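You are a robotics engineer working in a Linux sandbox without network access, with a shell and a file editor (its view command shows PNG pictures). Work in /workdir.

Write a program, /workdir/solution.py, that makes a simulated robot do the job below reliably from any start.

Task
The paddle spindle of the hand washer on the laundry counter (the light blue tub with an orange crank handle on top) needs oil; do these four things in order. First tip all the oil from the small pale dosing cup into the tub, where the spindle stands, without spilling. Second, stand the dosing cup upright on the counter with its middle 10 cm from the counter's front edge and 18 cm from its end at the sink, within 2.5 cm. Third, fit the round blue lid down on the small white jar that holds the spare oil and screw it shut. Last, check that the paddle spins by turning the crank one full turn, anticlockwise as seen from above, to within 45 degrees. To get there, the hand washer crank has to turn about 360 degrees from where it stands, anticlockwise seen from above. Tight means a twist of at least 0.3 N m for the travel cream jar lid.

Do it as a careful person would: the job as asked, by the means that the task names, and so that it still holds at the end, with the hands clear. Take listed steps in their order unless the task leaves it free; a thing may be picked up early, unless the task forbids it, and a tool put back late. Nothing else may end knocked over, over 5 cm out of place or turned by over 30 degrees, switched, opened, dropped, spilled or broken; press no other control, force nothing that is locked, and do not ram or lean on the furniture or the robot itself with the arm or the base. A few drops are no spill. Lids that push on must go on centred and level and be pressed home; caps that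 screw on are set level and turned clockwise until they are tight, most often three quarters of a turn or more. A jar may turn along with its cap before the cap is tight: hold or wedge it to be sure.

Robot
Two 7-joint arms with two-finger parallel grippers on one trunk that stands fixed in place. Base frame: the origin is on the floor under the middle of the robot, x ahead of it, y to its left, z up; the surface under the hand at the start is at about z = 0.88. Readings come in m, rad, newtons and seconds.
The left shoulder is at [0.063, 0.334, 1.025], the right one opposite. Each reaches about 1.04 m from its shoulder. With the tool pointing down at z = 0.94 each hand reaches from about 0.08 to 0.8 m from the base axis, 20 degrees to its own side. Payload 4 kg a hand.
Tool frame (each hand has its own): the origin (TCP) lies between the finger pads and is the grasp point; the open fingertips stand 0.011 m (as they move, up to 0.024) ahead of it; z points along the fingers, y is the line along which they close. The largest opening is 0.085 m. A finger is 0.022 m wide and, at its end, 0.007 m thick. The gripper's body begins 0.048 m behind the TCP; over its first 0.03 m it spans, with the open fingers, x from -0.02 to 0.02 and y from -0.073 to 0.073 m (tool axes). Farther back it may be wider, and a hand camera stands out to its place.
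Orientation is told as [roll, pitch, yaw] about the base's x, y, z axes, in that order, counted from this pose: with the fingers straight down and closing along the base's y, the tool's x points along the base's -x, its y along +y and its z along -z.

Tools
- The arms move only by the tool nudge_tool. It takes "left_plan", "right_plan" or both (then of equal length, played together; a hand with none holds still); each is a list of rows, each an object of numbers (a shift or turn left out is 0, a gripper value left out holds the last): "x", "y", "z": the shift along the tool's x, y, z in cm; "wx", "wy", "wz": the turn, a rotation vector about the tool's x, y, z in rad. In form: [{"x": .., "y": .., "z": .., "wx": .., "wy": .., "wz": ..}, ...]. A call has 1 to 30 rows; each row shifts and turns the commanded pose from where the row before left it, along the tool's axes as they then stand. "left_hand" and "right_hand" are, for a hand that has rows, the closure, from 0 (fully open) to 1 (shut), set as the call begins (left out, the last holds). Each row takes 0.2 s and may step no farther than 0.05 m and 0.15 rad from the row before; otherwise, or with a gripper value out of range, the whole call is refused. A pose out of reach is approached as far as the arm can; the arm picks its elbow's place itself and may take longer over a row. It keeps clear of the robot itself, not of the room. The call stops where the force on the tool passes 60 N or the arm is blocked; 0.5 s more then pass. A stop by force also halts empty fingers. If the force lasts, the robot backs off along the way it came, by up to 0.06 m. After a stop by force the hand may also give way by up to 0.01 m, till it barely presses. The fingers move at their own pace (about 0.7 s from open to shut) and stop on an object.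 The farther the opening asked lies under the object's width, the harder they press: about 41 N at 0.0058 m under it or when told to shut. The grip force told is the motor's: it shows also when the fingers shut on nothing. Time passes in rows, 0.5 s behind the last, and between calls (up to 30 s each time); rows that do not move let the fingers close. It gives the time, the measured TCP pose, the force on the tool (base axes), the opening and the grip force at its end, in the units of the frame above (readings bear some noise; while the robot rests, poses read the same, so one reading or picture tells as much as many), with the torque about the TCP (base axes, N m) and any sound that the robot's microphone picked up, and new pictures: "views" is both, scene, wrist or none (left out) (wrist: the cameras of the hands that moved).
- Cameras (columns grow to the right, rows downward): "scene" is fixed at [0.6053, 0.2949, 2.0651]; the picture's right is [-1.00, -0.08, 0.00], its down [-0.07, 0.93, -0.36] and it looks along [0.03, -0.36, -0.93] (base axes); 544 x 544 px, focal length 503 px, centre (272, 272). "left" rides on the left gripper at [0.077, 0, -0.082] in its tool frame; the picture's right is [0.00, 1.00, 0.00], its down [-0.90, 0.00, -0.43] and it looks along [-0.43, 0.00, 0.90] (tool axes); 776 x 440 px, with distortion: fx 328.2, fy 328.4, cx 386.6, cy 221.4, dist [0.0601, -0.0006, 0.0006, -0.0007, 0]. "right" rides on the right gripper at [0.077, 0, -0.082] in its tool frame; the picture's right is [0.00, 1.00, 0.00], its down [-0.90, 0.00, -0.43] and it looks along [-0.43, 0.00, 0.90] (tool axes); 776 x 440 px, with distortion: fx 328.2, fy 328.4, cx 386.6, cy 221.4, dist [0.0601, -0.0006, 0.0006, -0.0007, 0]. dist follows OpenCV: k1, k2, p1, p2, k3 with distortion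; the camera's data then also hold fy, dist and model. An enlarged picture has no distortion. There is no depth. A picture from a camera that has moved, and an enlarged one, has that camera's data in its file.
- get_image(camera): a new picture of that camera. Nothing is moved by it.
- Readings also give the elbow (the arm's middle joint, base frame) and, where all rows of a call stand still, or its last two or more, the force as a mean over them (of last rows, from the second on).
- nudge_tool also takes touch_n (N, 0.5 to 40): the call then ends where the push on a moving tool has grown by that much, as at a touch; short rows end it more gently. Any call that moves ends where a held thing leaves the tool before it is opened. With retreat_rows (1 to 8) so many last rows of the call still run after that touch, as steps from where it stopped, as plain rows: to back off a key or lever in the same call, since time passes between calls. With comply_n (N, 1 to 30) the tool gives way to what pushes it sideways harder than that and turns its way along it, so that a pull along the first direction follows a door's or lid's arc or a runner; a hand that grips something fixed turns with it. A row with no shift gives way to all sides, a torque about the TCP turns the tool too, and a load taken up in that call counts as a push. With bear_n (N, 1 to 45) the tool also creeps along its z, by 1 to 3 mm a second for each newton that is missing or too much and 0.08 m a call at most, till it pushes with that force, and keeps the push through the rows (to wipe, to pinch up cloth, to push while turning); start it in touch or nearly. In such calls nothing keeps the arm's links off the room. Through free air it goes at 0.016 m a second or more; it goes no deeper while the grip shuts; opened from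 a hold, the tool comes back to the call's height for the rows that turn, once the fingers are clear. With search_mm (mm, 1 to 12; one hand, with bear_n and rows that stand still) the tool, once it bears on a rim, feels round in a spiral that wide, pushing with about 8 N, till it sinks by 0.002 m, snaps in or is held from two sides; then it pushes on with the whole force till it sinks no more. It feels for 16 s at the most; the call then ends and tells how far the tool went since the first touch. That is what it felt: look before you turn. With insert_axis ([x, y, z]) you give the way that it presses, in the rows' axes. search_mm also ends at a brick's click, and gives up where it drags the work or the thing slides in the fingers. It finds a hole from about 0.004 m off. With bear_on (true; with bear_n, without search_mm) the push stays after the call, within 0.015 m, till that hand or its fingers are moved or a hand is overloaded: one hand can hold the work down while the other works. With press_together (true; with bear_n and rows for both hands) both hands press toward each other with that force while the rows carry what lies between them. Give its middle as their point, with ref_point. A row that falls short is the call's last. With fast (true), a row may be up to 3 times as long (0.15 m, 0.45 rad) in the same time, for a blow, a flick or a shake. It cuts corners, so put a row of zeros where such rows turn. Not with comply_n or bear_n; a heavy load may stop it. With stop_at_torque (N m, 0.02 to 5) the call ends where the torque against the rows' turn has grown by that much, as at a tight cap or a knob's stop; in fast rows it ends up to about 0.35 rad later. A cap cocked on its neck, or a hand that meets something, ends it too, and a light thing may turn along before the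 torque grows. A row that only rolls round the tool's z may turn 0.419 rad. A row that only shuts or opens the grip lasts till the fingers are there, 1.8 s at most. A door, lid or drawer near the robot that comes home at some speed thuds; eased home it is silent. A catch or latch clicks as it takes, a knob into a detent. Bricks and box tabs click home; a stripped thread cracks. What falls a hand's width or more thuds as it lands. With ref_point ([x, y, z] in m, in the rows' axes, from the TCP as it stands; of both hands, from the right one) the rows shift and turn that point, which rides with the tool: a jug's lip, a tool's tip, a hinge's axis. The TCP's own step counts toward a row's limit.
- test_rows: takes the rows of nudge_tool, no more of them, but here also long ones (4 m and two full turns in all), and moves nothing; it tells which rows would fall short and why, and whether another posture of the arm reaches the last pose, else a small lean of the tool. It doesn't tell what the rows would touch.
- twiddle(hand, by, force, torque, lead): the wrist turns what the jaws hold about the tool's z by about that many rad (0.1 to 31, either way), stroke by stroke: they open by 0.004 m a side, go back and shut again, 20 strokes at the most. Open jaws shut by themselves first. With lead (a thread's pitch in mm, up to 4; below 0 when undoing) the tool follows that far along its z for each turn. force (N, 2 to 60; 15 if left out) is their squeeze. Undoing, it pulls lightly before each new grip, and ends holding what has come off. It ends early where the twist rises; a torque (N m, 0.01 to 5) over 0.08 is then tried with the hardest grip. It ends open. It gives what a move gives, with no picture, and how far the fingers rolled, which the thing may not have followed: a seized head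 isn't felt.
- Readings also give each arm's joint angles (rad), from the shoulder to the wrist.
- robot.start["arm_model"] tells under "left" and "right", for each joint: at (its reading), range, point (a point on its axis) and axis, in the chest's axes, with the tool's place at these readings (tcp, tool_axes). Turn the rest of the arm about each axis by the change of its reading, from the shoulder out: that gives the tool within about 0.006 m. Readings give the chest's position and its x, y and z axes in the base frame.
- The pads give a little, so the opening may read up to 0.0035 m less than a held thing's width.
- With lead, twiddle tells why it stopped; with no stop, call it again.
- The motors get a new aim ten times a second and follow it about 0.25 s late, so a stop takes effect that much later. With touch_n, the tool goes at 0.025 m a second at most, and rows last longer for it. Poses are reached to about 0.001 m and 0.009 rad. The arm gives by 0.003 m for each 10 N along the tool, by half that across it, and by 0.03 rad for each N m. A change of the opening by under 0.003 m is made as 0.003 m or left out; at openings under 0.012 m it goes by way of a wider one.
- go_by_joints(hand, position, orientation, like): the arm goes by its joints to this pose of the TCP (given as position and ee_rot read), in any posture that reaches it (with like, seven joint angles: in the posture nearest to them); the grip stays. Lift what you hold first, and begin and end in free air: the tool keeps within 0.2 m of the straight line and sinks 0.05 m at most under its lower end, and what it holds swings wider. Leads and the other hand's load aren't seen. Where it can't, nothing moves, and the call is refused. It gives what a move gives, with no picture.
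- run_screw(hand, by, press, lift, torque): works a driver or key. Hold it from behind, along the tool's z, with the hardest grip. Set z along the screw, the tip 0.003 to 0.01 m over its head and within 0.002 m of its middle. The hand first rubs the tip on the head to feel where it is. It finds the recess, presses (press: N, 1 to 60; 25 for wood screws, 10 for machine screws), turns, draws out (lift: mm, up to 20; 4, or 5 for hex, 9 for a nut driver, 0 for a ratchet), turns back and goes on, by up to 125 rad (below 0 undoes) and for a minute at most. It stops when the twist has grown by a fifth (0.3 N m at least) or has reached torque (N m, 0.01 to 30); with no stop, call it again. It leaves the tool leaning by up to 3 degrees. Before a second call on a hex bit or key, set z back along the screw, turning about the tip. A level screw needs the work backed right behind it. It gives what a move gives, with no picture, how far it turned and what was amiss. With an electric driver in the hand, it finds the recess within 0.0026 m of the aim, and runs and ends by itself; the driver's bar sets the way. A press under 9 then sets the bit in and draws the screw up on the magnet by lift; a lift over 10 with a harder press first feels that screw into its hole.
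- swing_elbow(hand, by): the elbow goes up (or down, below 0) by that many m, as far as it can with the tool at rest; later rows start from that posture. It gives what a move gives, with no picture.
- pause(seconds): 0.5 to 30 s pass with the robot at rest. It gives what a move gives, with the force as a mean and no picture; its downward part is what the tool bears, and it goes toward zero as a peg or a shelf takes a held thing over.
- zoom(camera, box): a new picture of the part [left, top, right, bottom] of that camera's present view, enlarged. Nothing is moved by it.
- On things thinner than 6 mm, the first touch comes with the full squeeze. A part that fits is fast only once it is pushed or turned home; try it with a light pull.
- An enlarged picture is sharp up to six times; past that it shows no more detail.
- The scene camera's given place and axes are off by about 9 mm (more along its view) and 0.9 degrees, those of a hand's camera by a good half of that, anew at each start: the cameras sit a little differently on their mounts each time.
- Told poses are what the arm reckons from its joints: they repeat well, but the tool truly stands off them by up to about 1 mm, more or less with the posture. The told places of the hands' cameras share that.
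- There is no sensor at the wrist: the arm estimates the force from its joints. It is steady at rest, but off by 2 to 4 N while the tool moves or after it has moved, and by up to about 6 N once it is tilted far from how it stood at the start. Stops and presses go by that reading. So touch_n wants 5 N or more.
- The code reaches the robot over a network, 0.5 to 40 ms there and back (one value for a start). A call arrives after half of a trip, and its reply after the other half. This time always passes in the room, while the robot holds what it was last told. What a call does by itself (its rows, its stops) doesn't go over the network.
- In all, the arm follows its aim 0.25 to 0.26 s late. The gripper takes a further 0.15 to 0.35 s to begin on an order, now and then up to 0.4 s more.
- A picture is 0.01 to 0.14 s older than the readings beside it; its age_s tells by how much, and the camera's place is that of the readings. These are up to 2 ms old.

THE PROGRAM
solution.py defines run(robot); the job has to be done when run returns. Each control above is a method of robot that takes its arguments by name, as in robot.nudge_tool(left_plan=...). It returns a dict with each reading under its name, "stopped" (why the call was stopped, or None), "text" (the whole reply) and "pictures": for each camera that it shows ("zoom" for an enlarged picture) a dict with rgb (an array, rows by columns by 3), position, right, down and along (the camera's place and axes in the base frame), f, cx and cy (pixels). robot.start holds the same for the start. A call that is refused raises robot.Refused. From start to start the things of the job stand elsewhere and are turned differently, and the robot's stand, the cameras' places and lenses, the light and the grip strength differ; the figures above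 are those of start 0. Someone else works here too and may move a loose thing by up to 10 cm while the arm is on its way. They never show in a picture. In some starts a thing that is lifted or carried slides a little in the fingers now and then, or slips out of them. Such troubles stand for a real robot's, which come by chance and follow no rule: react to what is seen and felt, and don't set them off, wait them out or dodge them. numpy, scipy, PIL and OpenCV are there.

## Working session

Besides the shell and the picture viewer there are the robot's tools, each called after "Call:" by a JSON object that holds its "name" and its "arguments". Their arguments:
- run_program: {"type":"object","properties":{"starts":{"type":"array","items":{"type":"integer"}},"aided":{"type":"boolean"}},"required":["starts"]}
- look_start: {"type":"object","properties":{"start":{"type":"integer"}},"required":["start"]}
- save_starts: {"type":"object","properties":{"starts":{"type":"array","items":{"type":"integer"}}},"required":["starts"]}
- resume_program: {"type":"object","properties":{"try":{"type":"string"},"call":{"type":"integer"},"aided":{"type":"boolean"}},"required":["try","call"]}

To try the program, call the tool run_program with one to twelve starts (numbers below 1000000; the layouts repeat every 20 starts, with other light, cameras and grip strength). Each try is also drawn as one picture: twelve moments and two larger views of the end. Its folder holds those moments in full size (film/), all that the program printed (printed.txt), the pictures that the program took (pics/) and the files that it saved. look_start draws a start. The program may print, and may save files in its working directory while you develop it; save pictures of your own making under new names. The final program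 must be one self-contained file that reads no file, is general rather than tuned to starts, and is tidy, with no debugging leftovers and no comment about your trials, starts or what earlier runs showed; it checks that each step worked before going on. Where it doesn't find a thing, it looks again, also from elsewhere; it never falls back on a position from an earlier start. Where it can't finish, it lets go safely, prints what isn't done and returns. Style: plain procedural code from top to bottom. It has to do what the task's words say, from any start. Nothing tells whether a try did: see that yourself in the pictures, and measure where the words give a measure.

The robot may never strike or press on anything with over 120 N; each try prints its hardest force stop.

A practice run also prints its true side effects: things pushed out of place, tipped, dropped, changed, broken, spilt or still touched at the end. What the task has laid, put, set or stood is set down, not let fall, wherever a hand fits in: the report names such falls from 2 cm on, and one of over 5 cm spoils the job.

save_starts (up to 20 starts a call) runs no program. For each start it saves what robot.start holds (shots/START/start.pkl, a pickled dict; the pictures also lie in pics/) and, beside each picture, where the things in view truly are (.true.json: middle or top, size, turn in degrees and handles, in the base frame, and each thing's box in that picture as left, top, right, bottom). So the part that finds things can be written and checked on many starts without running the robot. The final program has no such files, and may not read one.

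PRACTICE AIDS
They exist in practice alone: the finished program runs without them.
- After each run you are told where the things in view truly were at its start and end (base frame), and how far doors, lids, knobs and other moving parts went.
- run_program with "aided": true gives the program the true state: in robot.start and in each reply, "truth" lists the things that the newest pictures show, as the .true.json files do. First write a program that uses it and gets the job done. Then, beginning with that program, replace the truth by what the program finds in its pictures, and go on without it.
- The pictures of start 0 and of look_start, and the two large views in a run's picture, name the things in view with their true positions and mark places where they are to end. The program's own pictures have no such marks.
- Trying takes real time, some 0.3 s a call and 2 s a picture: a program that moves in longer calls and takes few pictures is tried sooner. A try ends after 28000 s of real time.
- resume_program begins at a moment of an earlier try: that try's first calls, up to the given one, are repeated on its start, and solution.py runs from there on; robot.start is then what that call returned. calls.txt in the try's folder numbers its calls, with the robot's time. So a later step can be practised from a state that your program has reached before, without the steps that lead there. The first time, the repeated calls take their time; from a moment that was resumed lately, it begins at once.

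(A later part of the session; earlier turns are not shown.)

```bash
cd /workdir; cat runs/007_start8/log.txt | cut -c1-220; ls runs/007_start8 runs/007_start8/pics
```

```text
both left t 3.5 p [0.4, 0.2003, 1.2199] q [ 0.44  0.15  0.1   1.14 -0.02  1.86  1.23] elb 1.44 F [0.1, 0.7, 0.1] M [0.06, 0.1, 0.03] w 0.0851 0.0 
both right t 3.5 p [0.3603, -0.2006, 1.2499] q [ 0.49  0.08  0.1   1.12 -0.01  1.95  1.18] elb 1.44 F [0.2, 0.1, -1.4] M [0.02, 0.21, 0.14] w 0.0851 0.0 
both left t 6.3 p [0.5204, 0.1809, 1.1497] q [ 0.49  0.42  0.32  1.   -0.13  1.74  0.13] elb 1.41 F [0.8, -0.7, 0.3] M [0.18, 0.07, 0.03] w 0.0851 0.2 
both right t 6.3 p [0.4499, -0.1797, 1.2505] q [ 0.5   0.32  0.26  0.8  -0.09  2.02  0.05] elb 1.42 F [0.6, 0.1, -0.7] M [-0.07, 0.15, -0.02] w 0.0851 0.0 
both left t 7.9 p [0.3993, 0.2392, 1.1209] q [ 0.61 -0.24  0.22  1.91  0.16  1.03 -0.26] elb 1.43 F [0.7, 0.1, 0.0] M [0.16, 0.06, -0.02] w 0.0851 0.0 
both right t 7.9 p [0.3997, -0.1198, 1.25] q [ 0.67 -0.09  0.12  1.38 -0.01  1.41  0.06] elb 1.44 F [0.1, 0.3, -1.6] M [-0.11, -0.01, -0.15] w 0.0851 0.1 
both left t 9.7 p [0.4605, 0.1, 1.2198] q [ 0.74 -0.22  0.17  1.84  0.09  0.66 -0.08] elb 1.44 F [-0.4, -1.7, -0.3] M [0.34, -0.02, 0.19] w 0.0851 0.1 
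both right t 9.7 p [0.4605, -0.2707, 1.2801] q [ 0.54 -0.25  0.27  1.54  0.13  1.15 -0.09] elb 1.43 F [0.1, -0.6, -1.7] M [-0.11, 0.21, -0.15] w 0.0851 0.0 
park err 0.2mm 0.1deg right t 11.9 p [0.3, -0.5199, 1.2198] q [ 0.22 -0.02  0.88  1.32  0.02  1.84  0.14] elb 1.45 F [1.2, -1.5, -0.8] M [0.27, 0.09, -0.06] w 0.0851 0.1 
grip -26 0 45 20 0.149
cup high err 1.0mm 0.1deg left t 13.9 p [0.4985, 0.1198, 1.0296] q [ 0.64  0.05  0.22  2.2  -0.24  0.12  0.26] elb 1.45 F [-0.6, -1.2, -0.1] M [0.21, 0.02, 0.15] w 0.0851 0.0 
cup low err 1.1mm 0.1deg left t 15.1 p [0.4987, 0.1187, 0.9658] q [ 0.13  0.22 -0.35  2.3  -0.44 -0.17  0.47] elb 1.44 F [-2.5, -0.6, -0.5] M [0.16, -0.2, 0.19] w 0.0851 0.1 
cup at err 1.1mm 0.0deg left t 16.5 p [0.4969, 0.1189, 0.9102] q [ 0.1   0.39 -0.42  2.38 -0.35 -0.42  0.4 ] elb 1.41 F [-2.0, 0.0, 0.0] M [0.1, -0.08, 0.23] w 0.0851 0.0 
grip 0.0 left t 18.4 p [0.4971, 0.1188, 0.9103] q [ 0.09  0.39 -0.43  2.38 -0.34 -0.42  0.4 ] elb 1.41 F [-2.1, 0.2, -0.1] M [0.08, -0.09, 0.19] w 0.052 24.6 
lift err 0.3mm 0.2deg left t 19.5 p [0.4983, 0.119, 0.93] q [ 0.1   0.33 -0.41  2.36 -0.37 -0.33  0.41] elb 1.42 F [-1.6, -0.8, -0.3] M [0.23, -0.05, 0.13] w 0.052 23.8 
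   MOVED cup lift dosing cup [0.498, 0.119, 0.911] -> [0.498, 0.118, 0.93] 9
   MOVED cup lift blue sock [0.429, 0.136, 0.883] -> [0.434, 0.135, 0.886] None
pour [ 0.599 -0.157  0.   ] -22 1 0.04 0.605 20 [1.12, 1.14, 1.15, 1.15, 1.15, 1.16]
near tub err 1.6mm 0.3deg left t 24.8 p [0.4782, -0.079, 1.2001] q [ 0.95  0.18 -0.04  1.45  0.54  0.89 -0.8 ] elb 1.44 F [-2.6, -1.4, -1.2] M [0.19, -0.21, 0.19] w 0.052 24.3 
   MOVED near tub dosing cup [0.498, 0.118, 0.93] -> [0.478, -0.08, 1.2] 9
   MOVED near tub blue sock [0.434, 0.135, 0.886] -> [0.45, -0.07, 1.11] None
over tub err 0.8mm 0.3deg left t 27.7 p [0.6098, -0.132, 1.1251] q [ 0.85  0.51  0.04  1.22  0.43  0.73 -0.66] elb 1.39 F [-2.2, 0.1, -0.1] M [0.2, -0.08, 0.09] w 0.052 23.6 
   MOVED over tub dosing cup [0.478, -0.08, 1.2] -> [0.61, -0.133, 1.125] 9
   MOVED over tub blue sock [0.45, -0.07, 1.11] -> [0.582, -0.126, 1.035] None
pour1 err 0.4mm 0.4deg left t 34.3 p [0.6301, -0.1412, 1.1506] q [ 1.24  0.5   0.57  1.58  1.59  0.22 -0.77] elb 1.39 F [-0.9, -0.6, -0.9] M [0.23, -0.03, 0.03] w 0.052 24.4 
   MOVED pour1 dosing cup [0.61, -0.133, 1.125] -> [0.63, -0.142, 1.15] 59
   MOVED pour1 blue sock [0.582, -0.126, 1.035] -> [0.64, -0.098, 1.078] None
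pour2 err 0.1mm 0.4deg left t 40.8 p [0.6046, -0.1556, 1.156] q [ 1.37  0.67  0.64  1.83  2.52  0.82 -0.68] elb 1.35 F [-3.1, -1.9, -1.0] M [0.17, 0.0, 0.27] w 0.052 24.0 
   MOVED poured dosing cup [0.63, -0.142, 1.15] -> [0.605, -0.155, 1.155] 127
   MOVED poured blue sock [0.64, -0.098, 1.078] -> [0.627, -0.115, 1.131] None
back err 0.7mm 0.3deg left t 51.0 p [0.6086, -0.1324, 1.1996] q [ 0.84  0.5   0.02  1.    0.37  0.95 -0.55] elb 1.4 F [-1.0, -0.5, -1.2] M [0.02, -0.16, 0.12] w 0.052 24.6 
   MOVED back dosing cup [0.605, -0.155, 1.155] -> [0.609, -0.133, 1.2] 9
   MOVED back blue sock [0.627, -0.115, 1.131] -> [0.595, -0.134, 1.105] None
grip -56 0 45 0 0.105
over goal err 1.5mm 0.4deg left t 54.2 p [0.3808, -0.1412, 0.9395] q [ 1.    0.4   0.04  2.11  0.22 -0.17 -0.21] elb 1.41 F [0.1, -2.2, -0.2] M [0.34, -0.01, 0.17] w 0.0512 22.9 
   MOVED over goal dosing cup [0.609, -0.133, 1.2] -> [0.381, -0.142, 0.941] 9
   MOVED over goal blue sock [0.595, -0.134, 1.105] -> [0.375, -0.131, 0.892] None
low err 0.6mm 0.1deg left t 54.9 p [0.3796, -0.1404, 0.9223] q [ 1.03  0.44  0.08  2.13  0.19 -0.22 -0.2 ] elb 1.41 F [0.2, -2.3, 1.1] M [0.32, 0.14, 0.23] w 0.0512 23.3 
set err 20.1mm 0.1deg left t 56.8 p [0.3802, -0.1411, 0.9181] q [ 1.03  0.45  0.08  2.13  0.19 -0.23 -0.19] elb 1.4 F [-0.1, -2.3, 3.0] M [0.35, 0.07, 0.24] w 0.0515 23.4 stopped in row 7 (left hand): the force on the to
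grip 0.085 left t 58.2 p [0.3794, -0.1402, 0.9161] q [ 1.03  0.45  0.09  2.14  0.19 -0.24 -0.19] elb 1.4 F [0.1, -2.4, -0.3] M [0.25, 0.0, 0.19] w 0.0851 0.1 
cup set err 0.5mm 0.1deg left t 59.8 p [0.38, -0.1398, 0.9895] q [ 0.93  0.3  -0.04  2.04  0.22  0.02 -0.21] elb 1.43 F [-1.2, -1.2, 0.2] M [0.25, -0.12, 0.22] w 0.0851 0.0 
   MOVED cup set dosing cup [0.381, -0.142, 0.941] -> [0.38, -0.186, 0.916] 62
 err 0.5mm 0.2deg left t 61.2 p [0.3804, -0.1402, 1.1102] q [ 0.73  0.15 -0.27  1.79  0.1   0.42 -0.08] elb 1.44 F [-0.2, -0.9, -0.1] M [0.22, -0.07, 0.22] w 0.0851 0.0 
grip -23 0 0 0 0.101
lid high err 2.1mm 0.4deg left t 65.0 p [0.5414, 0.125, 0.9921] q [ 0.38  0.55 -0.04  1.28  0.02  1.31 -0.01] elb 1.38 F [-0.3, 0.6, 0.5] M [-0.05, -0.07, 0.07] w 0.0851 0.1 
lid low err 0.9mm 0.4deg left t 65.9 p [0.5808, 0.1105, 0.9276] q [ 0.38  0.7  -0.04  1.22  0.02  1.22 -0.01] elb 1.35 F [-0.6, 0.8, 1.1] M [-0.04, -0.12, -0.07] w 0.0752 0.0 
lid at err 1.4mm 0.4deg left t 67.1 p [0.579, 0.1102, 0.9016] q [ 0.38  0.72 -0.04  1.28  0.03  1.14 -0.  ] elb 1.34 F [-0.5, -0.1, 0.9] M [0.1, -0.1, 0.1] w 0.0752 0.0 
grip 0.0 left t 68.9 p [0.5794, 0.1098, 0.9023] q [ 0.38  0.72 -0.04  1.28  0.03  1.14 -0.  ] elb 1.34 F [-0.2, -0.4, 1.2] M [0.15, -0.07, 0.02] w 0.0584 25.3 
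lid lift err 0.6mm 0.2deg left t 71.6 p [0.5795, 0.1101, 0.9921] q [ 0.38  0.65 -0.04  1.11  0.02  1.38 -0.01] elb 1.36 F [-1.0, -0.3, 0.9] M [0.04, -0.09, 0.01] w 0.0584 24.6 
   MOVED lid lift travel cream jar lid [0.58, 0.11, 0.886] -> [0.581, 0.11, 0.976] 0
to jar err 138.6mm 13.3deg left t 73.6 p [0.4932, 0.2562, 1.007] q [ 0.19  0.34  0.04  1.57 -0.01  1.23 -0.03] elb 1.42 F [-0.1, 0.0, 0.9] M [0.02, -0.01, 0.08] w 0.0019 1.8 stopped in row 7 (left hand): the held thing l
wind left t 76.3 p [0.4935, 0.2559, 1.007] q [ 0.96  0.58  1.3   1.59 -0.57  1.4  -2.06] elb 1.37 F [0.4, -0.4, 1.3] M [0.12, 0.01, 0.16] w 0.0 16.2 
jar look err 0.9mm 0.5deg left t 77.4 p [0.4577, 0.3467, 1.0042] q [ 0.86  0.48  1.34  1.73 -0.49  1.32 -1.86] elb 1.39 F [-0.5, -0.6, 0.7] M [0.13, -0.09, 0.12] w 0.0 16.3 
   MOVED jar look travel cream jar lid [0.581, 0.11, 0.976] -> [0.522, 0.211, 0.886] 0
over jar err 0.9mm 0.5deg left t 79.0 p [0.4226, 0.3748, 0.9578] q [ 0.82  0.47  1.33  1.92 -0.5   1.16 -1.75] elb 1.4 F [0.2, -0.1, 0.1] M [0.03, 0.09, 0.01] w 0.0 15.7 
lid on err 0.5mm 0.2deg left t 84.1 p [0.4228, 0.3753, 0.9346] q [ 0.78  0.5   1.29  1.96 -0.55  1.09 -1.71] elb 1.39 F [0.0, -0.1, -0.2] M [0.11, 0.15, 0.0] w 0.0 15.8 
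bear left t 85.5 p [0.4229, 0.3749, 0.9107] q [ 0.74  0.53  1.24  2.   -0.6   1.04 -1.66] elb 1.38 F [0.6, 0.1, 0.2] M [0.03, 0.21, 0.02] w 0.0 16.1 
   yaws {'name': 'travel cream jar', 'centre': [0.423, 0.375, 0.903], 'size': [0.056, 0.056, 0.047], 'yaw': -86.0, 'tilt': 0, 'foot_top_z': [0.88, 0.927]} {'name': 'travel cream jar lid', 'centre': [0.522, 0.211, 0.886],
screw left t 89.2 p [0.4253, 0.375, 0.9095] q [ 0.45  0.36  0.76  2.   -0.32  0.89 -0.38] elb 1.42 F [0.2, -1.4, 16.9] M [0.15, 0.3, 0.08] w 0.0 15.5 
   yaws -175.0 82.0 [0.522, 0.211, 0.886] 0
screw left t 93.0 p [0.4264, 0.3744, 0.9097] q [ 0.12  0.32  0.32  1.98 -0.13  0.85  1.01] elb 1.42 F [0.9, -1.3, 18.5] M [-0.13, 0.3, 0.19] w 0.0 15.3 
   yaws 95.0 82.0 [0.522, 0.211, 0.886] 0
screw left t 96.8 p [0.4261, 0.3747, 0.9097] q [-0.2   0.31 -0.08  1.98  0.03  0.84  2.44] elb 1.43 F [-0.4, -1.6, 20.6] M [-0.03, 0.09, 0.14] w 0.0 14.3 
   yaws 5.0 82.0 [0.522, 0.211, 0.886] 0
grip 0.075 left t 103.1 p [0.4271, 0.3751, 0.9131] q [-0.2   0.31 -0.09  1.97  0.04  0.85  2.44] elb 1.43 F [-0.9, -1.4, 8.4] M [0.23, -0.05, 0.0] w 0.0096 0.1 
idle left t 104.3 p [0.4271, 0.3751, 0.9131] q [-0.2   0.31 -0.09  1.97  0.04  0.85  2.44] elb 1.43 F [-0.3, 0.1, 7.9] M [0.17, 0.0, -0.01] w 0.0096 0.0 
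up err 14.5mm 0.5deg left t 105.7 p [0.4235, 0.3753, 0.9591] q [-0.21  0.24 -0.1   1.89  0.03  1.01  2.45] elb 1.43 F [-1.1, -0.3, -0.3] M [0.17, -0.11, 0.13] w 0.0096 0.1 
wind left t 108.2 p [0.4238, 0.375, 0.9599] q [ 0.84  0.48  1.37  1.92 -0.52  1.16  0.62] elb 1.4 F [0.1, -0.2, 0.2] M [0.11, -0.04, -0.03] w 0.0096 0.2 
lid seen err 0.5mm 0.2deg left t 109.1 p [0.4225, 0.3751, 1.0] q [ 0.9   0.43  1.44  1.84 -0.45  1.26  0.57] elb 1.4 F [-0.1, 0.9, -1.2] M [-0.03, 0.06, -0.03] w 0.0096 0.0 
   MOVED lid seen travel cream jar [0.426, 0.375, 0.903] -> [0.423, 0.375, 0.991] 1
grip 63 0 62 0 0.227
aside err 1.3mm 0.3deg left t 113.3 p [0.4599, 0.4556, 1.0406] q [-0.    0.61  1.08  1.46 -0.8   1.85 -0.55] elb 1.37 F [-0.1, -0.9, -0.4] M [0.12, -0.13, 0.07] w 0.0096 0.0 
hold near err 1.3mm 0.4deg right t 119.5 p [0.3955, 0.3236, 0.9224] q [ 1.08  0.76 -0.01  1.81  0.02 -0.51 -0.  ] elb 1.33 F [-0.6, 1.7, -0.9] M [-0.31, 0.23, -0.45] w 0.0851 0.0 
hold err 1.6mm 0.2deg right t 120.8 p [0.4191, 0.3673, 0.9005] q [ 1.09  0.87 -0.    1.62  0.01 -0.43 -0.  ] elb 1.3 F [0.1, -1.3, -0.5] M [-0.22, 0.27, -0.1] w 0.0851 0.0 
grip 0.0 right t 122.3 p [0.4198, 0.3678, 0.9005] q [ 1.09  0.87 -0.    1.62  0.01 -0.42 -0.  ] elb 1.3 F [0.5, -0.7, -0.6] M [-0.17, 0.3, -0.16] w 0.0 20.8 
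tight at err 5.8mm 0.4deg left t 124.9 p [0.4228, 0.3875, 0.9457] q [ 0.16  0.59  1.06  1.86 -0.83  1.53 -0.41] elb 1.37 F [1.6, 5.7, 10.2] M [0.17, 0.21, -0.03] w 0.0096 0.2 
grip 0.0 left t 126.0 p [0.4226, 0.3873, 0.9445] q [ 0.16  0.59  1.06  1.86 -0.83  1.52 -0.41] elb 1.37 F [1.4, 5.2, 8.0] M [0.22, 0.11, 0.02] w 0.0 20.5 
tighten err 2.9mm 0.9deg left t 132.5 p [0.4332, 0.3809, 0.9417] q [ 0.2   0.72  0.82  1.49 -0.49  1.68  0.12] elb 1.34 F [6.7, 7.3, 7.2] M [-0.07, -0.1, 0.38] w 0.0 15.0 
   MOVED tighten travel cream jar [0.423, 0.375, 0.991] -> [0.434, 0.375, 0.936] 29
   yaws -160.0 82.0 [0.522, 0.211, 0.886] [0.17, 0.07, -0.61]
grip 0.075 left t 142.9 p [0.4353, 0.3826, 0.944] q [ 0.18  0.72  0.8   1.48 -0.49  1.68  0.1 ] elb 1.34 F [1.5, 0.4, 4.1] M [0.02, 0.01, 0.01] w 0.0109 0.1 
rewind err 6.8mm 1.3deg left t 147.1 p [0.4169, 0.3878, 0.9418] q [ 0.16  0.59  1.06  1.87 -0.81  1.52 -0.4 ] elb 1.37 F [-1.1, 14.9, 15.1] M [0.0, 0.19, -0.34] w 0.0109 0.1 
grip 0.0 left t 148.2 p [0.4174, 0.387, 0.9427] q [ 0.17  0.59  1.06  1.86 -0.81  1.52 -0.41] elb 1.37 F [-0.5, 13.4, 18.3] M [0.0, 0.17, -0.11] w 0.0 19.4 
tighten err 5.5mm 0.9deg left t 154.7 p [0.4353, 0.3775, 0.9398] q [ 0.19  0.73  0.81  1.49 -0.5   1.68  0.11] elb 1.34 F [10.6, 7.7, 12.6] M [0.06, -0.15, 0.22] w 0.0 14.9 
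   yaws -140.0 82.0 [0.522, 0.211, 0.886] [0.22, -0.12, -0.51]
grip 0.075 left t 160.3 p [0.436, 0.3789, 0.9415] q [ 0.19  0.72  0.8   1.48 -0.5   1.68  0.11] elb 1.34 F [10.6, 10.2, 16.1] M [-0.16, -0.03, 0.21] w 0.0083 0.0 
rewind err 7.6mm 1.0deg left t 164.3 p [0.4164, 0.3885, 0.9406] q [ 0.16  0.59  1.05  1.87 -0.81  1.51 -0.41] elb 1.37 F [-3.8, 16.7, 16.5] M [0.14, 0.07, -0.4] w 0.0096 0.0 
grip 0.0 left t 165.2 p [0.4173, 0.3881, 0.9406] q [ 0.17  0.59  1.06  1.87 -0.81  1.51 -0.42] elb 1.37 F [-1.8, 15.7, 17.9] M [0.05, 0.03, -0.16] w 0.0 19.9 
tighten err 6.8mm 1.1deg left t 172.2 p [0.4353, 0.3752, 0.9402] q [ 0.2   0.72  0.8   1.49 -0.5   1.68  0.11] elb 1.34 F [12.5, 7.9, 12.4] M [0.12, -0.01, 0.33] w 0.0 14.9 
   yaws -118.0 82.0 [0.522, 0.211, 0.886] [0.24, -0.23, -0.53]
grip 0.075 left t 179.1 p [0.4381, 0.3794, 0.944] q [ 0.18  0.72  0.8   1.48 -0.5   1.69  0.1 ] elb 1.34 F [3.2, 2.4, 4.4] M [0.28, 0.13, 0.06] w 0.0112 0.1 
rewind err 9.1mm 1.4deg left t 182.6 p [0.4141, 0.3874, 0.9416] q [ 0.17  0.59  1.06  1.87 -0.81  1.52 -0.41] elb 1.37 F [-0.9, 21.0, 21.6] M [-0.21, 0.18, -0.52] w 0.0115 0.0 
grip 0.0 left t 184.4 p [0.4137, 0.3871, 0.9408] q [ 0.18  0.58  1.06  1.88 -0.81  1.51 -0.41] elb 1.37 F [-2.8, 20.3, 21.4] M [-0.15, 0.21, -0.3] w 0.0 20.2 
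tighten err 9.3mm 0.8deg left t 191.0 p [0.4374, 0.3739, 0.9394] q [ 0.19  0.72  0.78  1.48 -0.49  1.67  0.1 ] elb 1.34 F [15.0, 10.4, 14.6] M [-0.16, -0.14, 0.3] w 0.0 14.6 
   yaws -106.0 82.0 [0.522, 0.211, 0.886] [0.55, -0.58, -0.86]
grip 0.075 left t 198.5 p [0.4375, 0.3763, 0.9407] q [ 0.19  0.73  0.79  1.48 -0.5   1.68  0.11] elb 1.34 F [14.5, 13.5, 17.2] M [-0.29, 0.0, 0.19] w 0.0091 0.0 
rewind err 8.2mm 1.7deg left t 201.6 p [0.4151, 0.3875, 0.941] q [ 0.17  0.59  1.06  1.87 -0.81  1.52 -0.4 ] elb 1.37 F [-2.2, 19.7, 18.8] M [-0.15, 0.36, -0.66] w 0.0099 0.1 
grip 0.0 left t 203.1 p [0.4162, 0.3872, 0.942] q [ 0.18  0.58  1.06  1.88 -0.82  1.51 -0.4 ] elb 1.37 F [-0.6, 16.9, 22.0] M [-0.06, 0.22, -0.25] w 0.0 17.7 
tighten err 7.2mm 1.1deg left t 209.6 p [0.4359, 0.3755, 0.9391] q [ 0.18  0.72  0.78  1.49 -0.49  1.67  0.09] elb 1.34 F [12.7, 10.3, 15.5] M [-0.23, 0.08, 0.33] w 0.0 15.0 
   yaws -80.0 82.0 [0.522, 0.211, 0.886] [0.35, -0.23, -0.68]
grip 0.075 left t 215.8 p [0.4361, 0.3779, 0.9413] q [ 0.18  0.73  0.8   1.48 -0.49  1.69  0.1 ] elb 1.34 F [13.5, 13.1, 20.2] M [-0.2, 0.17, 0.23] w 0.0112 0.1 
rewind err 8.0mm 1.4deg left t 219.4 p [0.4154, 0.3875, 0.9403] q [ 0.17  0.59  1.06  1.87 -0.81  1.52 -0.4 ] elb 1.37 F [-4.5, 19.7, 20.7] M [0.08, 0.17, -0.55] w 0.0112 0.1 
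grip 0.0 left t 220.3 p [0.4154, 0.3872, 0.94] q [ 0.17  0.59  1.06  1.88 -0.82  1.51 -0.4 ] elb 1.37 F [-4.1, 18.1, 19.5] M [0.14, 0.13, -0.25] w 0.0 20.4 
tighten err 9.0mm 1.0deg left t 226.9 p [0.4375, 0.3746, 0.9388] q [ 0.19  0.72  0.79  1.49 -0.5   1.67  0.1 ] elb 1.34 F [14.6, 8.5, 13.4] M [-0.01, 0.25, 0.27] w 0.0 15.0 
   yaws -66.0 82.0 [0.522, 0.211, 0.886] [0.44, -0.26, -0.62]
grip 0.075 left t 233.1 p [0.438, 0.3762, 0.9405] q [ 0.19  0.73  0.8   1.48 -0.5   1.69  0.1 ] elb 1.33 F [15.5, 11.3, 14.1] M [-0.16, 0.27, 0.29] w 0.0091 0.0 
rewind err 7.7mm 1.1deg left t 236.6 p [0.4157, 0.3876, 0.9407] q [ 0.16  0.59  1.06  1.87 -0.82  1.52 -0.4 ] elb 1.37 F [-1.8, 17.7, 17.1] M [-0.07, 0.37, -0.37] w 0.0104 0.0 
grip 0.0 left t 238.2 p [0.4158, 0.3876, 0.9416] q [ 0.17  0.58  1.06  1.88 -0.82  1.51 -0.41] elb 1.37 F [-1.2, 16.3, 19.8] M [0.0, 0.26, -0.16] w 0.0 18.2 
tighten err 7.4mm 1.1deg left t 244.8 p [0.4364, 0.3756, 0.94] q [ 0.19  0.72  0.79  1.49 -0.5   1.67  0.1 ] elb 1.34 F [12.1, 9.4, 15.4] M [-0.16, -0.07, 0.29] w 0.0 15.0 
   yaws -46.0 82.0 [0.522, 0.211, 0.886] [0.4, -0.28, -0.69]
grip 0.075 left t 250.3 p [0.4358, 0.3778, 0.942] q [ 0.19  0.72  0.8   1.48 -0.5   1.68  0.11] elb 1.34 F [12.6, 14.7, 21.2] M [-0.21, -0.04, 0.38] w 0.0104 0.1 
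rewind err 7.4mm 1.2deg left t 254.3 p [0.416, 0.3875, 0.9404] q [ 0.16  0.59  1.06  1.87 -0.82  1.52 -0.4 ] elb 1.37 F [-5.0, 18.2, 20.0] M [-0.08, 0.16, -0.58] w 0.0104 0.1 
grip 0.0 left t 255.3 p [0.4171, 0.386, 0.9382] q [ 0.17  0.59  1.06  1.88 -0.82  1.51 -0.4 ] elb 1.37 F [-0.1, 14.4, 15.3] M [0.03, 0.26, -0.28] w 0.0 20.2 
tighten err 6.1mm 1.3deg left t 261.8 p [0.4353, 0.3762, 0.94] q [ 0.18  0.72  0.79  1.49 -0.49  1.67  0.1 ] elb 1.34 F [10.3, 8.5, 11.2] M [-0.11, -0.2, 0.33] w 0.0 15.4 
   yaws -32.0 82.0 [0.522, 0.211, 0.886] [0.37, -0.02, -0.51]
grip 0.075 left t 268.6 p [0.4375, 0.3798, 0.9437] q [ 0.17  0.72  0.78  1.48 -0.49  1.68  0.09] elb 1.34 F [1.8, 2.6, 4.8] M [0.0, -0.17, 0.12] w 0.0112 0.0 
rewind err 8.3mm 2.0deg left t 272.2 p [0.415, 0.3876, 0.9415] q [ 0.16  0.58  1.04  1.86 -0.8   1.52 -0.42] elb 1.37 F [-1.5, 17.5, 19.2] M [0.0, 0.27, -0.47] w 0.0112 0.0 
left away err 15.0mm 0.4deg left t 274.6 p [0.4594, 0.4655, 1.1317] q [-0.17  0.51  0.84  1.17 -0.71  2.01 -0.77] elb 1.39 F [0.1, -1.0, -0.3] M [0.29, -0.09, 0.1] w 0.0115 0.0 
grip 0.085 right t 276.4 p [0.4194, 0.3674, 0.9009] q [ 1.09  0.87 -0.01  1.62  0.01 -0.42  0.  ] elb 1.3 F [0.5, -0.5, -1.0] M [-0.18, 0.24, -0.09] w 0.0851 0.0 
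right away err 0.8mm 0.2deg right t 277.9 p [0.3963, 0.3226, 1.0222] q [ 1.06  0.57 -0.03  1.73  0.02 -0.24  0.  ] elb 1.38 F [0.6, 1.6, -0.4] M [-0.36, 0.27, -0.26] w 0.0851 0.0 
   MOVED jar done travel cream jar [0.434, 0.374, 0.934] -> [0.459, 0.462, 1.122] 27
   yaws {'name': 'travel cream jar', 'centre': [0.459, 0.462, 1.122], 'size': [0.056, 0.056, 0.047], 'yaw': 23.0, 'tilt': 27, 'foot_top_z': [1.084, 1.16]} {'name': 'travel cream jar lid', 'centre': [0.522, 0.211, 0.886],
rise err 0.5mm 0.3deg right t 280.6 p [0.3963, 0.3232, 1.2497] q [ 1.09  0.52 -0.02  0.79  0.01  1.03  0.  ] elb 1.39 F [-0.3, -0.6, 0.4] M [-0.11, 0.18, -0.23] w 0.0592 0.1 
tub look err 1.2mm 0.2deg right t 285.1 p [0.5812, -0.1984, 1.2996] q [ 0.52  0.16  0.31  1.05 -0.02  1.33 -0.05] elb 1.44 F [-0.2, -0.6, 0.6] M [-0.05, 0.3, -0.19] w 0.0592 0.1 
handle look err 1.2mm 0.1deg right t 286.9 p [0.6201, -0.242, 1.2012] q [ 0.84  0.26  0.5   1.38  0.54  1.07 -1.06] elb 1.43 F [-0.3, -1.9, -0.7] M [-0.05, 0.26, 0.12] w 0.0592 0.2 
handle err 1.1mm 0.2deg right t 289.5 p [0.6205, -0.2419, 1.129] q [ 0.86  0.29  0.51  1.57  0.6   0.89 -1.2 ] elb 1.43 F [0.6, -1.2, 0.1] M [-0.15, 0.34, 0.1] w 0.0592 0.0 
grip 0.0 right t 291.5 p [0.62, -0.2425, 1.129] q [ 0.86  0.29  0.51  1.57  0.6   0.89 -1.2 ] elb 1.43 F [0.0, -2.3, -0.1] M [-0.13, 0.35, 0.06] w 0.0237 24.9 
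crank err 1.0mm 0.5deg right t 296.5 p [0.695, -0.2315, 1.1292] q [-0.27  0.44 -0.24  1.32 -0.59  0.92  1.11] elb 1.41 F [-3.8, 0.0, -0.8] M [-0.15, 0.33, -0.18] w 0.0237 25.0 
   MOVED crank hand washer crank [0.642, -0.203, 1.028] -> [0.663, -0.2, 1.028] None
   crank 74.8 -29.0 [0.65, -0.187, 1.08]
grip 0.06 right t 298.7 p [0.6953, -0.2322, 1.1299] q [-0.27  0.44 -0.24  1.32 -0.6   0.92  1.12] elb 1.41 F [0.7, -0.4, 0.5] M [-0.24, 0.36, -0.13] w 0.06 0.1 
handle err 0.6mm 0.4deg right t 302.4 p [0.6953, -0.2321, 1.1302] q [ 0.99  0.74  1.12  1.12 -0.04  1.12 -0.95] elb 1.33 F [-0.6, -1.4, -0.9] M [-0.06, 0.09, 0.26] w 0.06 0.0 
grip 0.0 right t 304.5 p [0.6952, -0.2322, 1.1302] q [ 0.99  0.74  1.12  1.12 -0.04  1.12 -0.95] elb 1.33 F [-0.8, -1.5, -0.9] M [-0.05, 0.1, 0.28] w 0.0237 24.7 
crank err 1.2mm 0.4deg right t 310.5 p [0.6949, -0.1415, 1.1299] q [ 0.08  0.42  0.01  1.34 -0.66  0.86  1.02] elb 1.41 F [-3.9, 1.0, -0.8] M [-0.15, 0.25, -0.47] w 0.0237 24.9 
   MOVED crank hand washer crank [0.663, -0.2, 1.028] -> [0.663, -0.173, 1.028] None
   crank 165.3 -29.0 [0.65, -0.187, 1.08]
grip 0.06 right t 312.7 p [0.6956, -0.1422, 1.1298] q [ 0.08  0.42  0.01  1.34 -0.66  0.86  1.02] elb 1.41 F [-0.3, 0.5, -0.2] M [-0.24, 0.12, -0.29] w 0.06 0.0 
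handle err 0.3mm 0.4deg right t 317.2 p [0.6957, -0.1425, 1.1302] q [ 1.03  0.89  1.26  0.87 -0.22  1.33 -0.97] elb 1.28 F [-0.5, -2.7, 0.5] M [0.14, 0.29, 0.24] w 0.06 0.1 
grip 0.0 right t 319.4 p [0.6956, -0.1429, 1.1303] q [ 1.03  0.89  1.26  0.87 -0.22  1.34 -0.98] elb 1.29 F [-1.7, -4.7, -0.2] M [-0.01, 0.2, 0.22] w 0.0237 25.0 
crank err 2.6mm 0.4deg right t 325.1 p [0.6084, -0.1407, 1.13] q [ 0.43  0.23  0.44  1.64 -0.85  0.85  1.2 ] elb 1.43 F [1.9, -0.7, -0.8] M [-0.06, 0.13, -0.25] w 0.0237 24.6 
   MOVED crank hand washer crank [0.663, -0.173, 1.028] -> [0.639, -0.172, 1.028] None
   crank 253.0 -29.0 [0.652, -0.186, 1.08]
grip 0.06 right t 327.0 p [0.6081, -0.1409, 1.1297] q [ 0.43  0.23  0.44  1.64 -0.85  0.85  1.19] elb 1.43 F [0.1, 0.0, -0.3] M [-0.21, 0.14, -0.21] w 0.06 0.0 
handle err 0.9mm 0.3deg right t 330.4 p [0.6068, -0.1433, 1.1298] q [ 1.35  0.86  1.51  1.22 -0.26  1.24 -0.91] elb 1.29 F [0.1, -2.6, -1.5] M [-0.13, 0.13, 0.23] w 0.06 0.0 
grip 0.0 right t 332.8 p [0.6063, -0.1425, 1.1297] q [ 1.35  0.86  1.51  1.22 -0.26  1.24 -0.91] elb 1.3 F [0.3, -2.7, -1.2] M [-0.03, 0.18, 0.27] w 0.0237 25.0 
crank err 1.7mm 0.5deg right t 338.0 p [0.6052, -0.2304, 1.1297] q [ 0.55  0.29  0.91  1.65 -1.05  1.13  1.49] elb 1.43 F [-2.4, 1.5, 0.0] M [-0.2, 0.28, 0.09] w 0.0237 25.0 
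   MOVED crank hand washer crank [0.639, -0.172, 1.028] -> [0.637, -0.199, 1.028] None
   crank 342.3 -29.0 [0.651, -0.186, 1.08]
grip 0.06 right t 339.8 p [0.6058, -0.2314, 1.1296] q [ 0.55  0.28  0.92  1.65 -1.05  1.13  1.48] elb 1.43 F [-0.3, 0.1, -0.5] M [-0.21, 0.24, -0.15] w 0.06 0.0 
handle err 0.5mm 0.2deg right t 343.6 p [0.6068, -0.2319, 1.1301] q [ 1.32  0.94  1.8   1.42 -0.56  1.16 -0.55] elb 1.27 F [0.0, -1.5, 0.0] M [-0.02, 0.24, 0.16] w 0.06 0.0 
grip 0.0 right t 346.1 p [0.6069, -0.2317, 1.1301] q [ 1.32  0.94  1.8   1.42 -0.56  1.16 -0.55] elb 1.27 F [0.1, -1.6, -0.5] M [-0.04, 0.21, 0.17] w 0.0237 25.1 
crank err 0.4mm 0.2deg right t 348.3 p [0.6202, -0.2419, 1.1296] q [ 1.37  0.79  1.74  1.58 -0.61  0.92 -0.23] elb 1.32 F [-0.2, -0.4, -0.1] M [-0.48, 0.42, 0.12] w 0.0237 25.0 
   MOVED crank hand washer crank [0.637, -0.199, 1.028] -> [0.641, -0.202, 1.028] None
   crank 357.9 -29.0 [0.651, -0.186, 1.08]
grip 0.06 right t 350.5 p [0.6202, -0.242, 1.1296] q [ 1.37  0.78  1.74  1.59 -0.62  0.91 -0.22] elb 1.32 F [-0.8, -0.2, -0.8] M [-0.42, 0.34, 0.04] w 0.06 0.1 
end err 0.5mm 0.4deg right t 353.0 p [0.5822, -0.1989, 1.3004] q [ 1.18  0.34  1.48  1.06 -0.54  1.43  0.28] elb 1.42 F [-0.2, -1.0, 0.0] M [-0.17, 0.22, -0.15] w 0.06 0.1 
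runs/007_start8:
calls.txt
film
film.png
log.txt
pics
printed.txt
solution.py
truth.jsonl

runs/007_start8/pics:
000_left.json
000_left.png
000_right.json
000_right.png
000_scene.json
000_scene.png
001_left.json
001_left.png
001_right.json
001_right.png
002_left.json
002_left.png
002_right.json
002_right.png
004_left.json
004_left.png
004_right.json
004_right.png
005_left.json
005_left.png
005_right.json
005_right.png
008_left.json
008_left.png
009_left.json
009_left.png
010_left.json
010_left.png
013_left.json
013_left.png
014_left.json
014_left.png
016_left.json
016_left.png
017_left.json
017_left.png
022_left.json
022_left.png
023_left.json
023_left.png
025_left.json
025_left.png
030_left.json
030_left.png
032_left.json
032_left.png
034_left.json
034_left.png
037_left.json
037_left.png
041_left.json
041_left.png
043_left.json
043_left.png
046_left.json
046_left.png
047_left.json
047_left.png
049_left.json
049_left.png
050_left.json
050_left.png
057_left.json
057_left.png
060_right.json
060_right.png
067_left.json
067_left.png
072_left.json
072_left.png
078_left.json
078_left.png
083_left.json
083_left.png
089_left.json
089_left.png
094_left.json
094_left.png
099_left.json
099_left.png
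104_left.json
104_left.png
110_right.json
110_right.png
112_right.json
112_right.png
114_right.json
114_right.png
117_right.json
117_right.png
122_right.json
122_right.png
127_right.json
127_right.png
131_right.json
131_right.png
136_right.json
136_right.png
138_right.json
138_right.png
```

```bash
cd /workdir; cat runs/007_start8/printed.txt | head -40; cat dev/mont.py; P=runs/007_start8/pics; python dev/mont.py /tmp/m.png 2 776 $P/008_left.png $P/009_left.png $P/010_left.png $P/013_left.png $P/014_left.png $P/025_left.png
```

```text
import sys
from PIL import Image
def mont(out, files, cols=2, w=776):
    ims=[Image.open(f).convert('RGB') for f in files]
    ims=[i.resize((w,int(i.height*w/i.width)),Image.LANCZOS) for i in ims]
    rows=[ims[i:i+cols] for i in range(0,len(ims),cols)]
    H=[max(i.height for i in r) for r in rows]
    M=Image.new('RGB',(w*cols,sum(H)))
    y=0
    for r,h in zip(rows,H):
        for k,i in enumerate(r): M.paste(i,(k*w,y))
        y+=h
    M.save(out)
if __name__=='__main__':
    mont(sys.argv[1], sys.argv[4:], int(sys.argv[2]), int(sys.argv[3]))
```

View /tmp/m.png

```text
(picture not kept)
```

```bash
cd /workdir; for s in 2 17; do echo == $s; grep -E "^(lid on|bear|screw|   yaws|tighten|grip|set|hold)" runs/007_start$s/log.txt | sed -e 's/q \[[^]]*\]//' | cut -c1-260 | head -42; done; grep -n "held thing" -r runs/007_start8/calls.txt | cut -c1-400
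```

```text
== 2
grip -42 60 38 94 0.04
grip 0.0 left t 19.2 p [0.2691, 0.1457, 0.9098]  elb 1.38 F [0.4, -0.6, 0.5] M [0.01, 0.06, 0.04] w 0.0528 32.7 
grip -63 0 38 0 0.103
set err 11.7mm 0.1deg left t 61.9 p [0.3307, -0.1908, 0.9097]  elb 1.4 F [0.5, 0.7, 0.9] M [-0.01, 0.14, -0.01] w 0.0528 32.0 stopped in row 9 (left hand): the force on the tool changed by as much as was asked; the commanded pose now lies on the row's line, as
grip 0.085 left t 63.0 p [0.3307, -0.1908, 0.9096]  elb 1.4 F [0.8, 0.8, 0.3] M [-0.04, 0.14, -0.02] w 0.0852 0.0 
grip -30 0 0 0 0.098
grip 0.0 left t 73.1 p [0.5299, 0.0604, 0.9028]  elb 1.34 F [0.4, 1.0, 0.1] M [-0.09, 0.07, 0.02] w 0.058 33.9 
lid on err 9.4mm 0.1deg left t 87.4 p [0.2862, 0.2608, 0.9444]  elb 1.32 F [-1.2, -1.4, 0.9] M [0.23, -0.23, 0.04] w 0.058 33.6 stopped in row 18 (left hand): the force on the tool changed by as much as was asked; the commanded pose now lies on the row's line,
bear left t 88.7 p [0.2865, 0.2609, 0.9442]  elb 1.32 F [-4.6, -2.3, 19.4] M [0.2, -0.13, 0.05] w 0.058 33.9 
   yaws {'name': 'travel cream jar', 'centre': [0.286, 0.261, 0.903], 'size': [0.056, 0.056, 0.047], 'yaw': -67.0, 'tilt': 0, 'foot_top_z': [0.88, 0.927]} {'name': 'travel cream jar lid', 'centre': [0.286, 0.261, 0.927], 'size': [0.058, 0.057, 0.012], 'yaw': -
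screw left t 92.5 p [0.2872, 0.2608, 0.943]  elb 1.42 F [-3.6, 4.5, 18.8] M [-0.21, 0.02, 0.14] w 0.058 34.0 
   yaws -68.0 169.0 [0.287, 0.261, 0.926] 0
screw left t 96.2 p [0.2889, 0.2608, 0.9419]  elb 1.44 F [-1.0, 4.5, 16.7] M [-0.5, -0.11, 0.1] w 0.058 33.6 
   yaws -71.0 77.0 [0.289, 0.261, 0.925] 0
screw left t 100.0 p [0.29, 0.2599, 0.9414]  elb 1.45 F [0.4, 1.7, 19.7] M [-0.14, 0.01, 0.24] w 0.058 33.9 
   yaws -94.0 -14.0 [0.29, 0.26, 0.925] 0
grip 0.075 left t 101.6 p [0.29, 0.2599, 0.9415]  elb 1.45 F [2.4, 0.3, -0.5] M [0.02, 0.38, 0.14] w 0.0748 0.0 
grip 69 0 62 0 0.119
hold near err 0.7mm 0.1deg right t 116.6 p [0.2688, 0.2055, 0.9217]  elb 1.37 F [-0.6, 1.3, -2.1] M [0.19, -0.25, 0.09] w 0.0852 0.0 
hold err 0.9mm 0.2deg right t 118.0 p [0.2875, 0.2533, 0.902]  elb 1.35 F [-2.2, 0.8, -3.4] M [0.26, -0.55, -0.21] w 0.0852 0.0 
grip 0.0 right t 119.8 p [0.2877, 0.2526, 0.902]  elb 1.35 F [-1.0, 0.4, -3.4] M [0.36, -0.42, -0.01] w 0.0532 33.4 
grip 0.0 left t 124.0 p [0.2887, 0.2696, 0.9414]  elb 1.44 F [1.4, 0.7, 1.1] M [0.06, -0.18, 0.16] w 0.0584 33.7 
tighten err 4.3mm 34.5deg left t 128.3 p [0.294, 0.2687, 0.9417]  elb 1.42 F [3.2, 0.3, 0.4] M [0.05, 0.26, -0.03] w 0.0576 32.8 stopped in row 15 (left hand): the torque grew by the amount asked; the commanded pose is now the measured one
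   yaws -96.0 -38.0 [0.291, 0.258, 0.925] [0.49, -0.5, -0.25]
grip 0.075 left t 129.5 p [0.2938, 0.2687, 0.9417]  elb 1.42 F [1.7, 0.9, 0.1] M [-0.03, 0.19, 0.0] w 0.0756 0.0 
grip 0.085 right t 132.6 p [0.2869, 0.2514, 0.9021]  elb 1.35 F [-2.8, 1.4, -3.7] M [0.37, -0.5, -0.3] w 0.0852 0.0 
   yaws {'name': 'travel cream jar', 'centre': [0.291, 0.258, 0.903], 'size': [0.056, 0.056, 0.047], 'yaw': -96.0, 'tilt': 0, 'foot_top_z': [0.88, 0.927]} {'name': 'travel cream jar lid', 'centre': [0.291, 0.258, 0.924], 'size': [0.058, 0.057, 0.012], 'yaw': -
grip 0.0 right t 143.8 p [0.5394, -0.2482, 1.1297]  elb 1.44 F [-1.2, -0.2, -1.1] M [0.17, -0.27, 0.29] w 0.0236 33.9 
grip 0.06 right t 147.6 p [0.5564, -0.2826, 1.1296]  elb 1.42 F [-2.4, -1.2, -3.1] M [0.4, -0.61, 0.11] w 0.06 0.0 
grip 0.0 right t 153.1 p [0.556, -0.2821, 1.1295]  elb 1.43 F [-2.0, -0.6, -1.1] M [0.1, -0.19, 0.32] w 0.0236 33.4 
grip 0.06 right t 159.8 p [0.6454, -0.2837, 1.1304]  elb 1.42 F [-1.4, 1.1, -2.8] M [0.1, -0.47, -0.06] w 0.06 0.0 
grip 0.0 right t 164.6 p [0.6447, -0.282, 1.1297]  elb 1.36 F [-2.3, 1.5, -2.6] M [-0.18, -0.34, 0.27] w 0.0236 33.5 
grip 0.06 right t 171.1 p [0.646, -0.1935, 1.1301]  elb 1.43 F [-2.9, 1.1, -2.3] M [0.14, -0.64, -0.14] w 0.0596 0.1 
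grip 0.0 right t 176.1 p [0.6452, -0.1944, 1.1302]  elb 1.31 F [-3.7, -1.3, -1.5] M [-0.15, -0.22, 0.29] w 0.0236 33.4 
grip 0.06 right t 182.6 p [0.5584, -0.1918, 1.1294]  elb 1.44 F [-4.0, 0.3, -3.4] M [0.13, -0.78, -0.13] w 0.06 0.1 
grip 0.0 right t 188.4 p [0.5556, -0.1939, 1.1302]  elb 1.41 F [-3.2, 2.4, -1.7] M [-0.01, -0.16, 0.34] w 0.0236 33.8 
grip 0.06 right t 193.1 p [0.5385, -0.2486, 1.1299]  elb 1.44 F [-2.3, 1.2, -2.3] M [0.0, -0.45, 0.12] w 0.0596 0.0 
== 17
grip -46 0 55 0 0.067
grip 0.0 left t 18.8 p [0.4697, -0.0896, 0.9099]  elb 1.38 F [2.3, -0.7, 0.8] M [0.09, 0.15, 0.1] w 0.053 36.5 
grip -63 0 55 0 0.143
set err 4.4mm 0.3deg left t 57.0 p [0.3304, -0.19, 0.9024]  elb 1.37 F [0.3, -0.2, 1.0] M [-0.15, -0.11, -0.01] w 0.0507 36.3 stopped in row 13 (left hand): the force on the tool changed by as much as was asked; the commanded pose now lies on the row's line, a
grip 0.085 left t 58.4 p [0.3304, -0.1899, 0.9023]  elb 1.37 F [0.7, -0.4, 0.2] M [-0.18, -0.14, -0.01] w 0.085 0.2 
grip -30 0 0 0 0.059
grip 0.0 left t 68.3 p [0.5304, 0.0603, 0.9026]  elb 1.34 F [-0.6, -0.5, -0.1] M [0.09, -0.18, 0.01] w 0.0581 37.6 
lid on err 8.7mm 0.5deg left t 82.2 p [0.2933, 0.2731, 0.9437]  elb 1.45 F [0.4, -0.9, 0.8] M [0.0, 0.11, 0.03] w 0.0577 36.0 stopped in row 16 (left hand): the force on the tool changed by as much as was asked; the commanded pose now lies on the row's line, a
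bear left t 83.6 p [0.2938, 0.2729, 0.9435]  elb 1.45 F [-3.5, 1.8, 18.7] M [-0.04, 0.1, -0.01] w 0.0577 36.2 
   yaws {'name': 'travel cream jar', 'centre': [0.294, 0.272, 0.903], 'size': [0.056, 0.056, 0.047], 'yaw': 122.0, 'tilt': 0, 'foot_top_z': [0.88, 0.927]} {'name': 'travel cream jar lid', 'centre': [0.294, 0.272, 0.927], 'size': [0.058, 0.057, 0.012], 'yaw': -
screw left t 87.4 p [0.2949, 0.2728, 0.9427]  elb 1.45 F [-1.2, -1.6, 17.4] M [0.12, -0.13, 0.16] w 0.0577 36.4 
   yaws 121.0 167.0 [0.295, 0.272, 0.926] 0
screw left t 91.2 p [0.2953, 0.2721, 0.9416]  elb 1.45 F [-0.7, 0.2, 20.2] M [-0.11, 0.01, 0.05] w 0.0577 36.5 
   yaws 120.0 75.0 [0.295, 0.272, 0.925] 0
screw left t 95.1 p [0.2957, 0.2717, 0.9406]  elb 1.45 F [-2.0, -0.7, 20.1] M [-0.26, -0.25, 0.09] w 0.0577 37.0 
   yaws 95.0 -16.0 [0.296, 0.271, 0.925] 0
grip 0.075 left t 96.7 p [0.2957, 0.272, 0.9408]  elb 1.45 F [0.0, 0.1, -1.1] M [-0.19, -0.04, -0.09] w 0.0757 0.0 
grip 69 0 62 0 0.126
hold near err 1.4mm 0.2deg right t 111.2 p [0.2765, 0.2167, 0.9219]  elb 1.37 F [-1.4, -2.1, 2.1] M [-0.28, 0.07, -0.19] w 0.085 0.0 
hold err 0.6mm 0.2deg right t 112.5 p [0.2933, 0.2637, 0.9025]  elb 1.35 F [-0.2, -2.1, 1.2] M [-0.32, 0.11, 0.0] w 0.085 0.1 
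grip 0.0 right t 114.5 p [0.2932, 0.2636, 0.9031]  elb 1.35 F [0.6, -1.6, 3.5] M [-0.3, 0.1, 0.04] w 0.0523 37.3 
grip 0.0 left t 118.9 p [0.2942, 0.2812, 0.9414]  elb 1.38 F [-0.1, -1.1, 0.9] M [0.2, 0.04, -0.01] w 0.0585 37.8 
tighten err 4.4mm 33.7deg left t 124.1 p [0.2994, 0.2791, 0.9411]  elb 1.37 F [1.1, -1.4, -0.3] M [0.17, -0.08, -0.04] w 0.0585 37.8 stopped in row 16 (left hand): the torque grew by the amount asked; the commanded pose is now the measured one
   yaws 91.0 -43.0 [0.297, 0.27, 0.925] [-0.36, 0.17, -0.18]
grip 0.075 left t 125.4 p [0.2993, 0.2791, 0.9411]  elb 1.37 F [0.6, -1.1, -0.1] M [0.19, -0.02, -0.02] w 0.0753 0.0 
grip 0.085 right t 128.7 p [0.294, 0.2627, 0.9032]  elb 1.35 F [-0.2, -2.1, 0.8] M [-0.3, 0.16, -0.09] w 0.0846 0.0 
   yaws {'name': 'travel cream jar', 'centre': [0.297, 0.27, 0.903], 'size': [0.056, 0.056, 0.047], 'yaw': 91.0, 'tilt': 0, 'foot_top_z': [0.88, 0.927]} {'name': 'travel cream jar lid', 'centre': [0.297, 0.27, 0.924], 'size': [0.058, 0.057, 0.012], 'yaw': -43.
grip 0.0 right t 141.1 p [0.6148, -0.1764, 1.1306]  elb 1.44 F [0.1, 0.7, 0.2] M [-0.29, 0.31, -0.2] w 0.0238 38.4 
grip 0.06 right t 145.4 p [0.6337, -0.2206, 1.1298]  elb 1.43 F [0.0, -2.8, -0.2] M [0.03, 0.06, 0.17] w 0.0597 0.1 
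grip 0.0 right t 150.4 p [0.6335, -0.2206, 1.13]  elb 1.36 F [-1.8, -1.3, 0.5] M [-0.03, -0.17, 0.17] w 0.0238 37.4 
grip 0.06 right t 157.0 p [0.7216, -0.2212, 1.1294]  elb 1.4 F [1.1, -1.4, 0.6] M [-0.34, 0.21, 0.19] w 0.0597 0.1 
grip 0.0 right t 162.0 p [0.7227, -0.2208, 1.1312]  elb 1.29 F [-2.3, -2.2, 2.7] M [0.24, -0.11, 0.26] w 0.0238 37.5 
grip 0.06 right t 168.6 p [0.7229, -0.1313, 1.13]  elb 1.39 F [-1.2, -1.9, 1.0] M [-0.16, -0.01, -0.02] w 0.0597 0.1 
grip 0.0 right t 173.3 p [0.7227, -0.1317, 1.1298]  elb 1.26 F [-1.8, -2.7, 2.6] M [0.25, 0.18, 0.12] w 0.0238 38.0 
grip 0.06 right t 179.8 p [0.6351, -0.1304, 1.1298]  elb 1.43 F [0.0, 0.0, 0.5] M [-0.14, 0.1, -0.13] w 0.0608 0.1 
grip 0.0 right t 184.5 p [0.6328, -0.1312, 1.13]  elb 1.27 F [-1.3, -0.9, 1.4] M [0.19, -0.04, 0.14] w 0.0238 37.9 
grip 0.06 right t 189.3 p [0.6165, -0.1777, 1.1302]  elb 1.42 F [-1.2, -1.3, 0.7] M [-0.09, 0.08, -0.05] w 0.0601 0.0 
```

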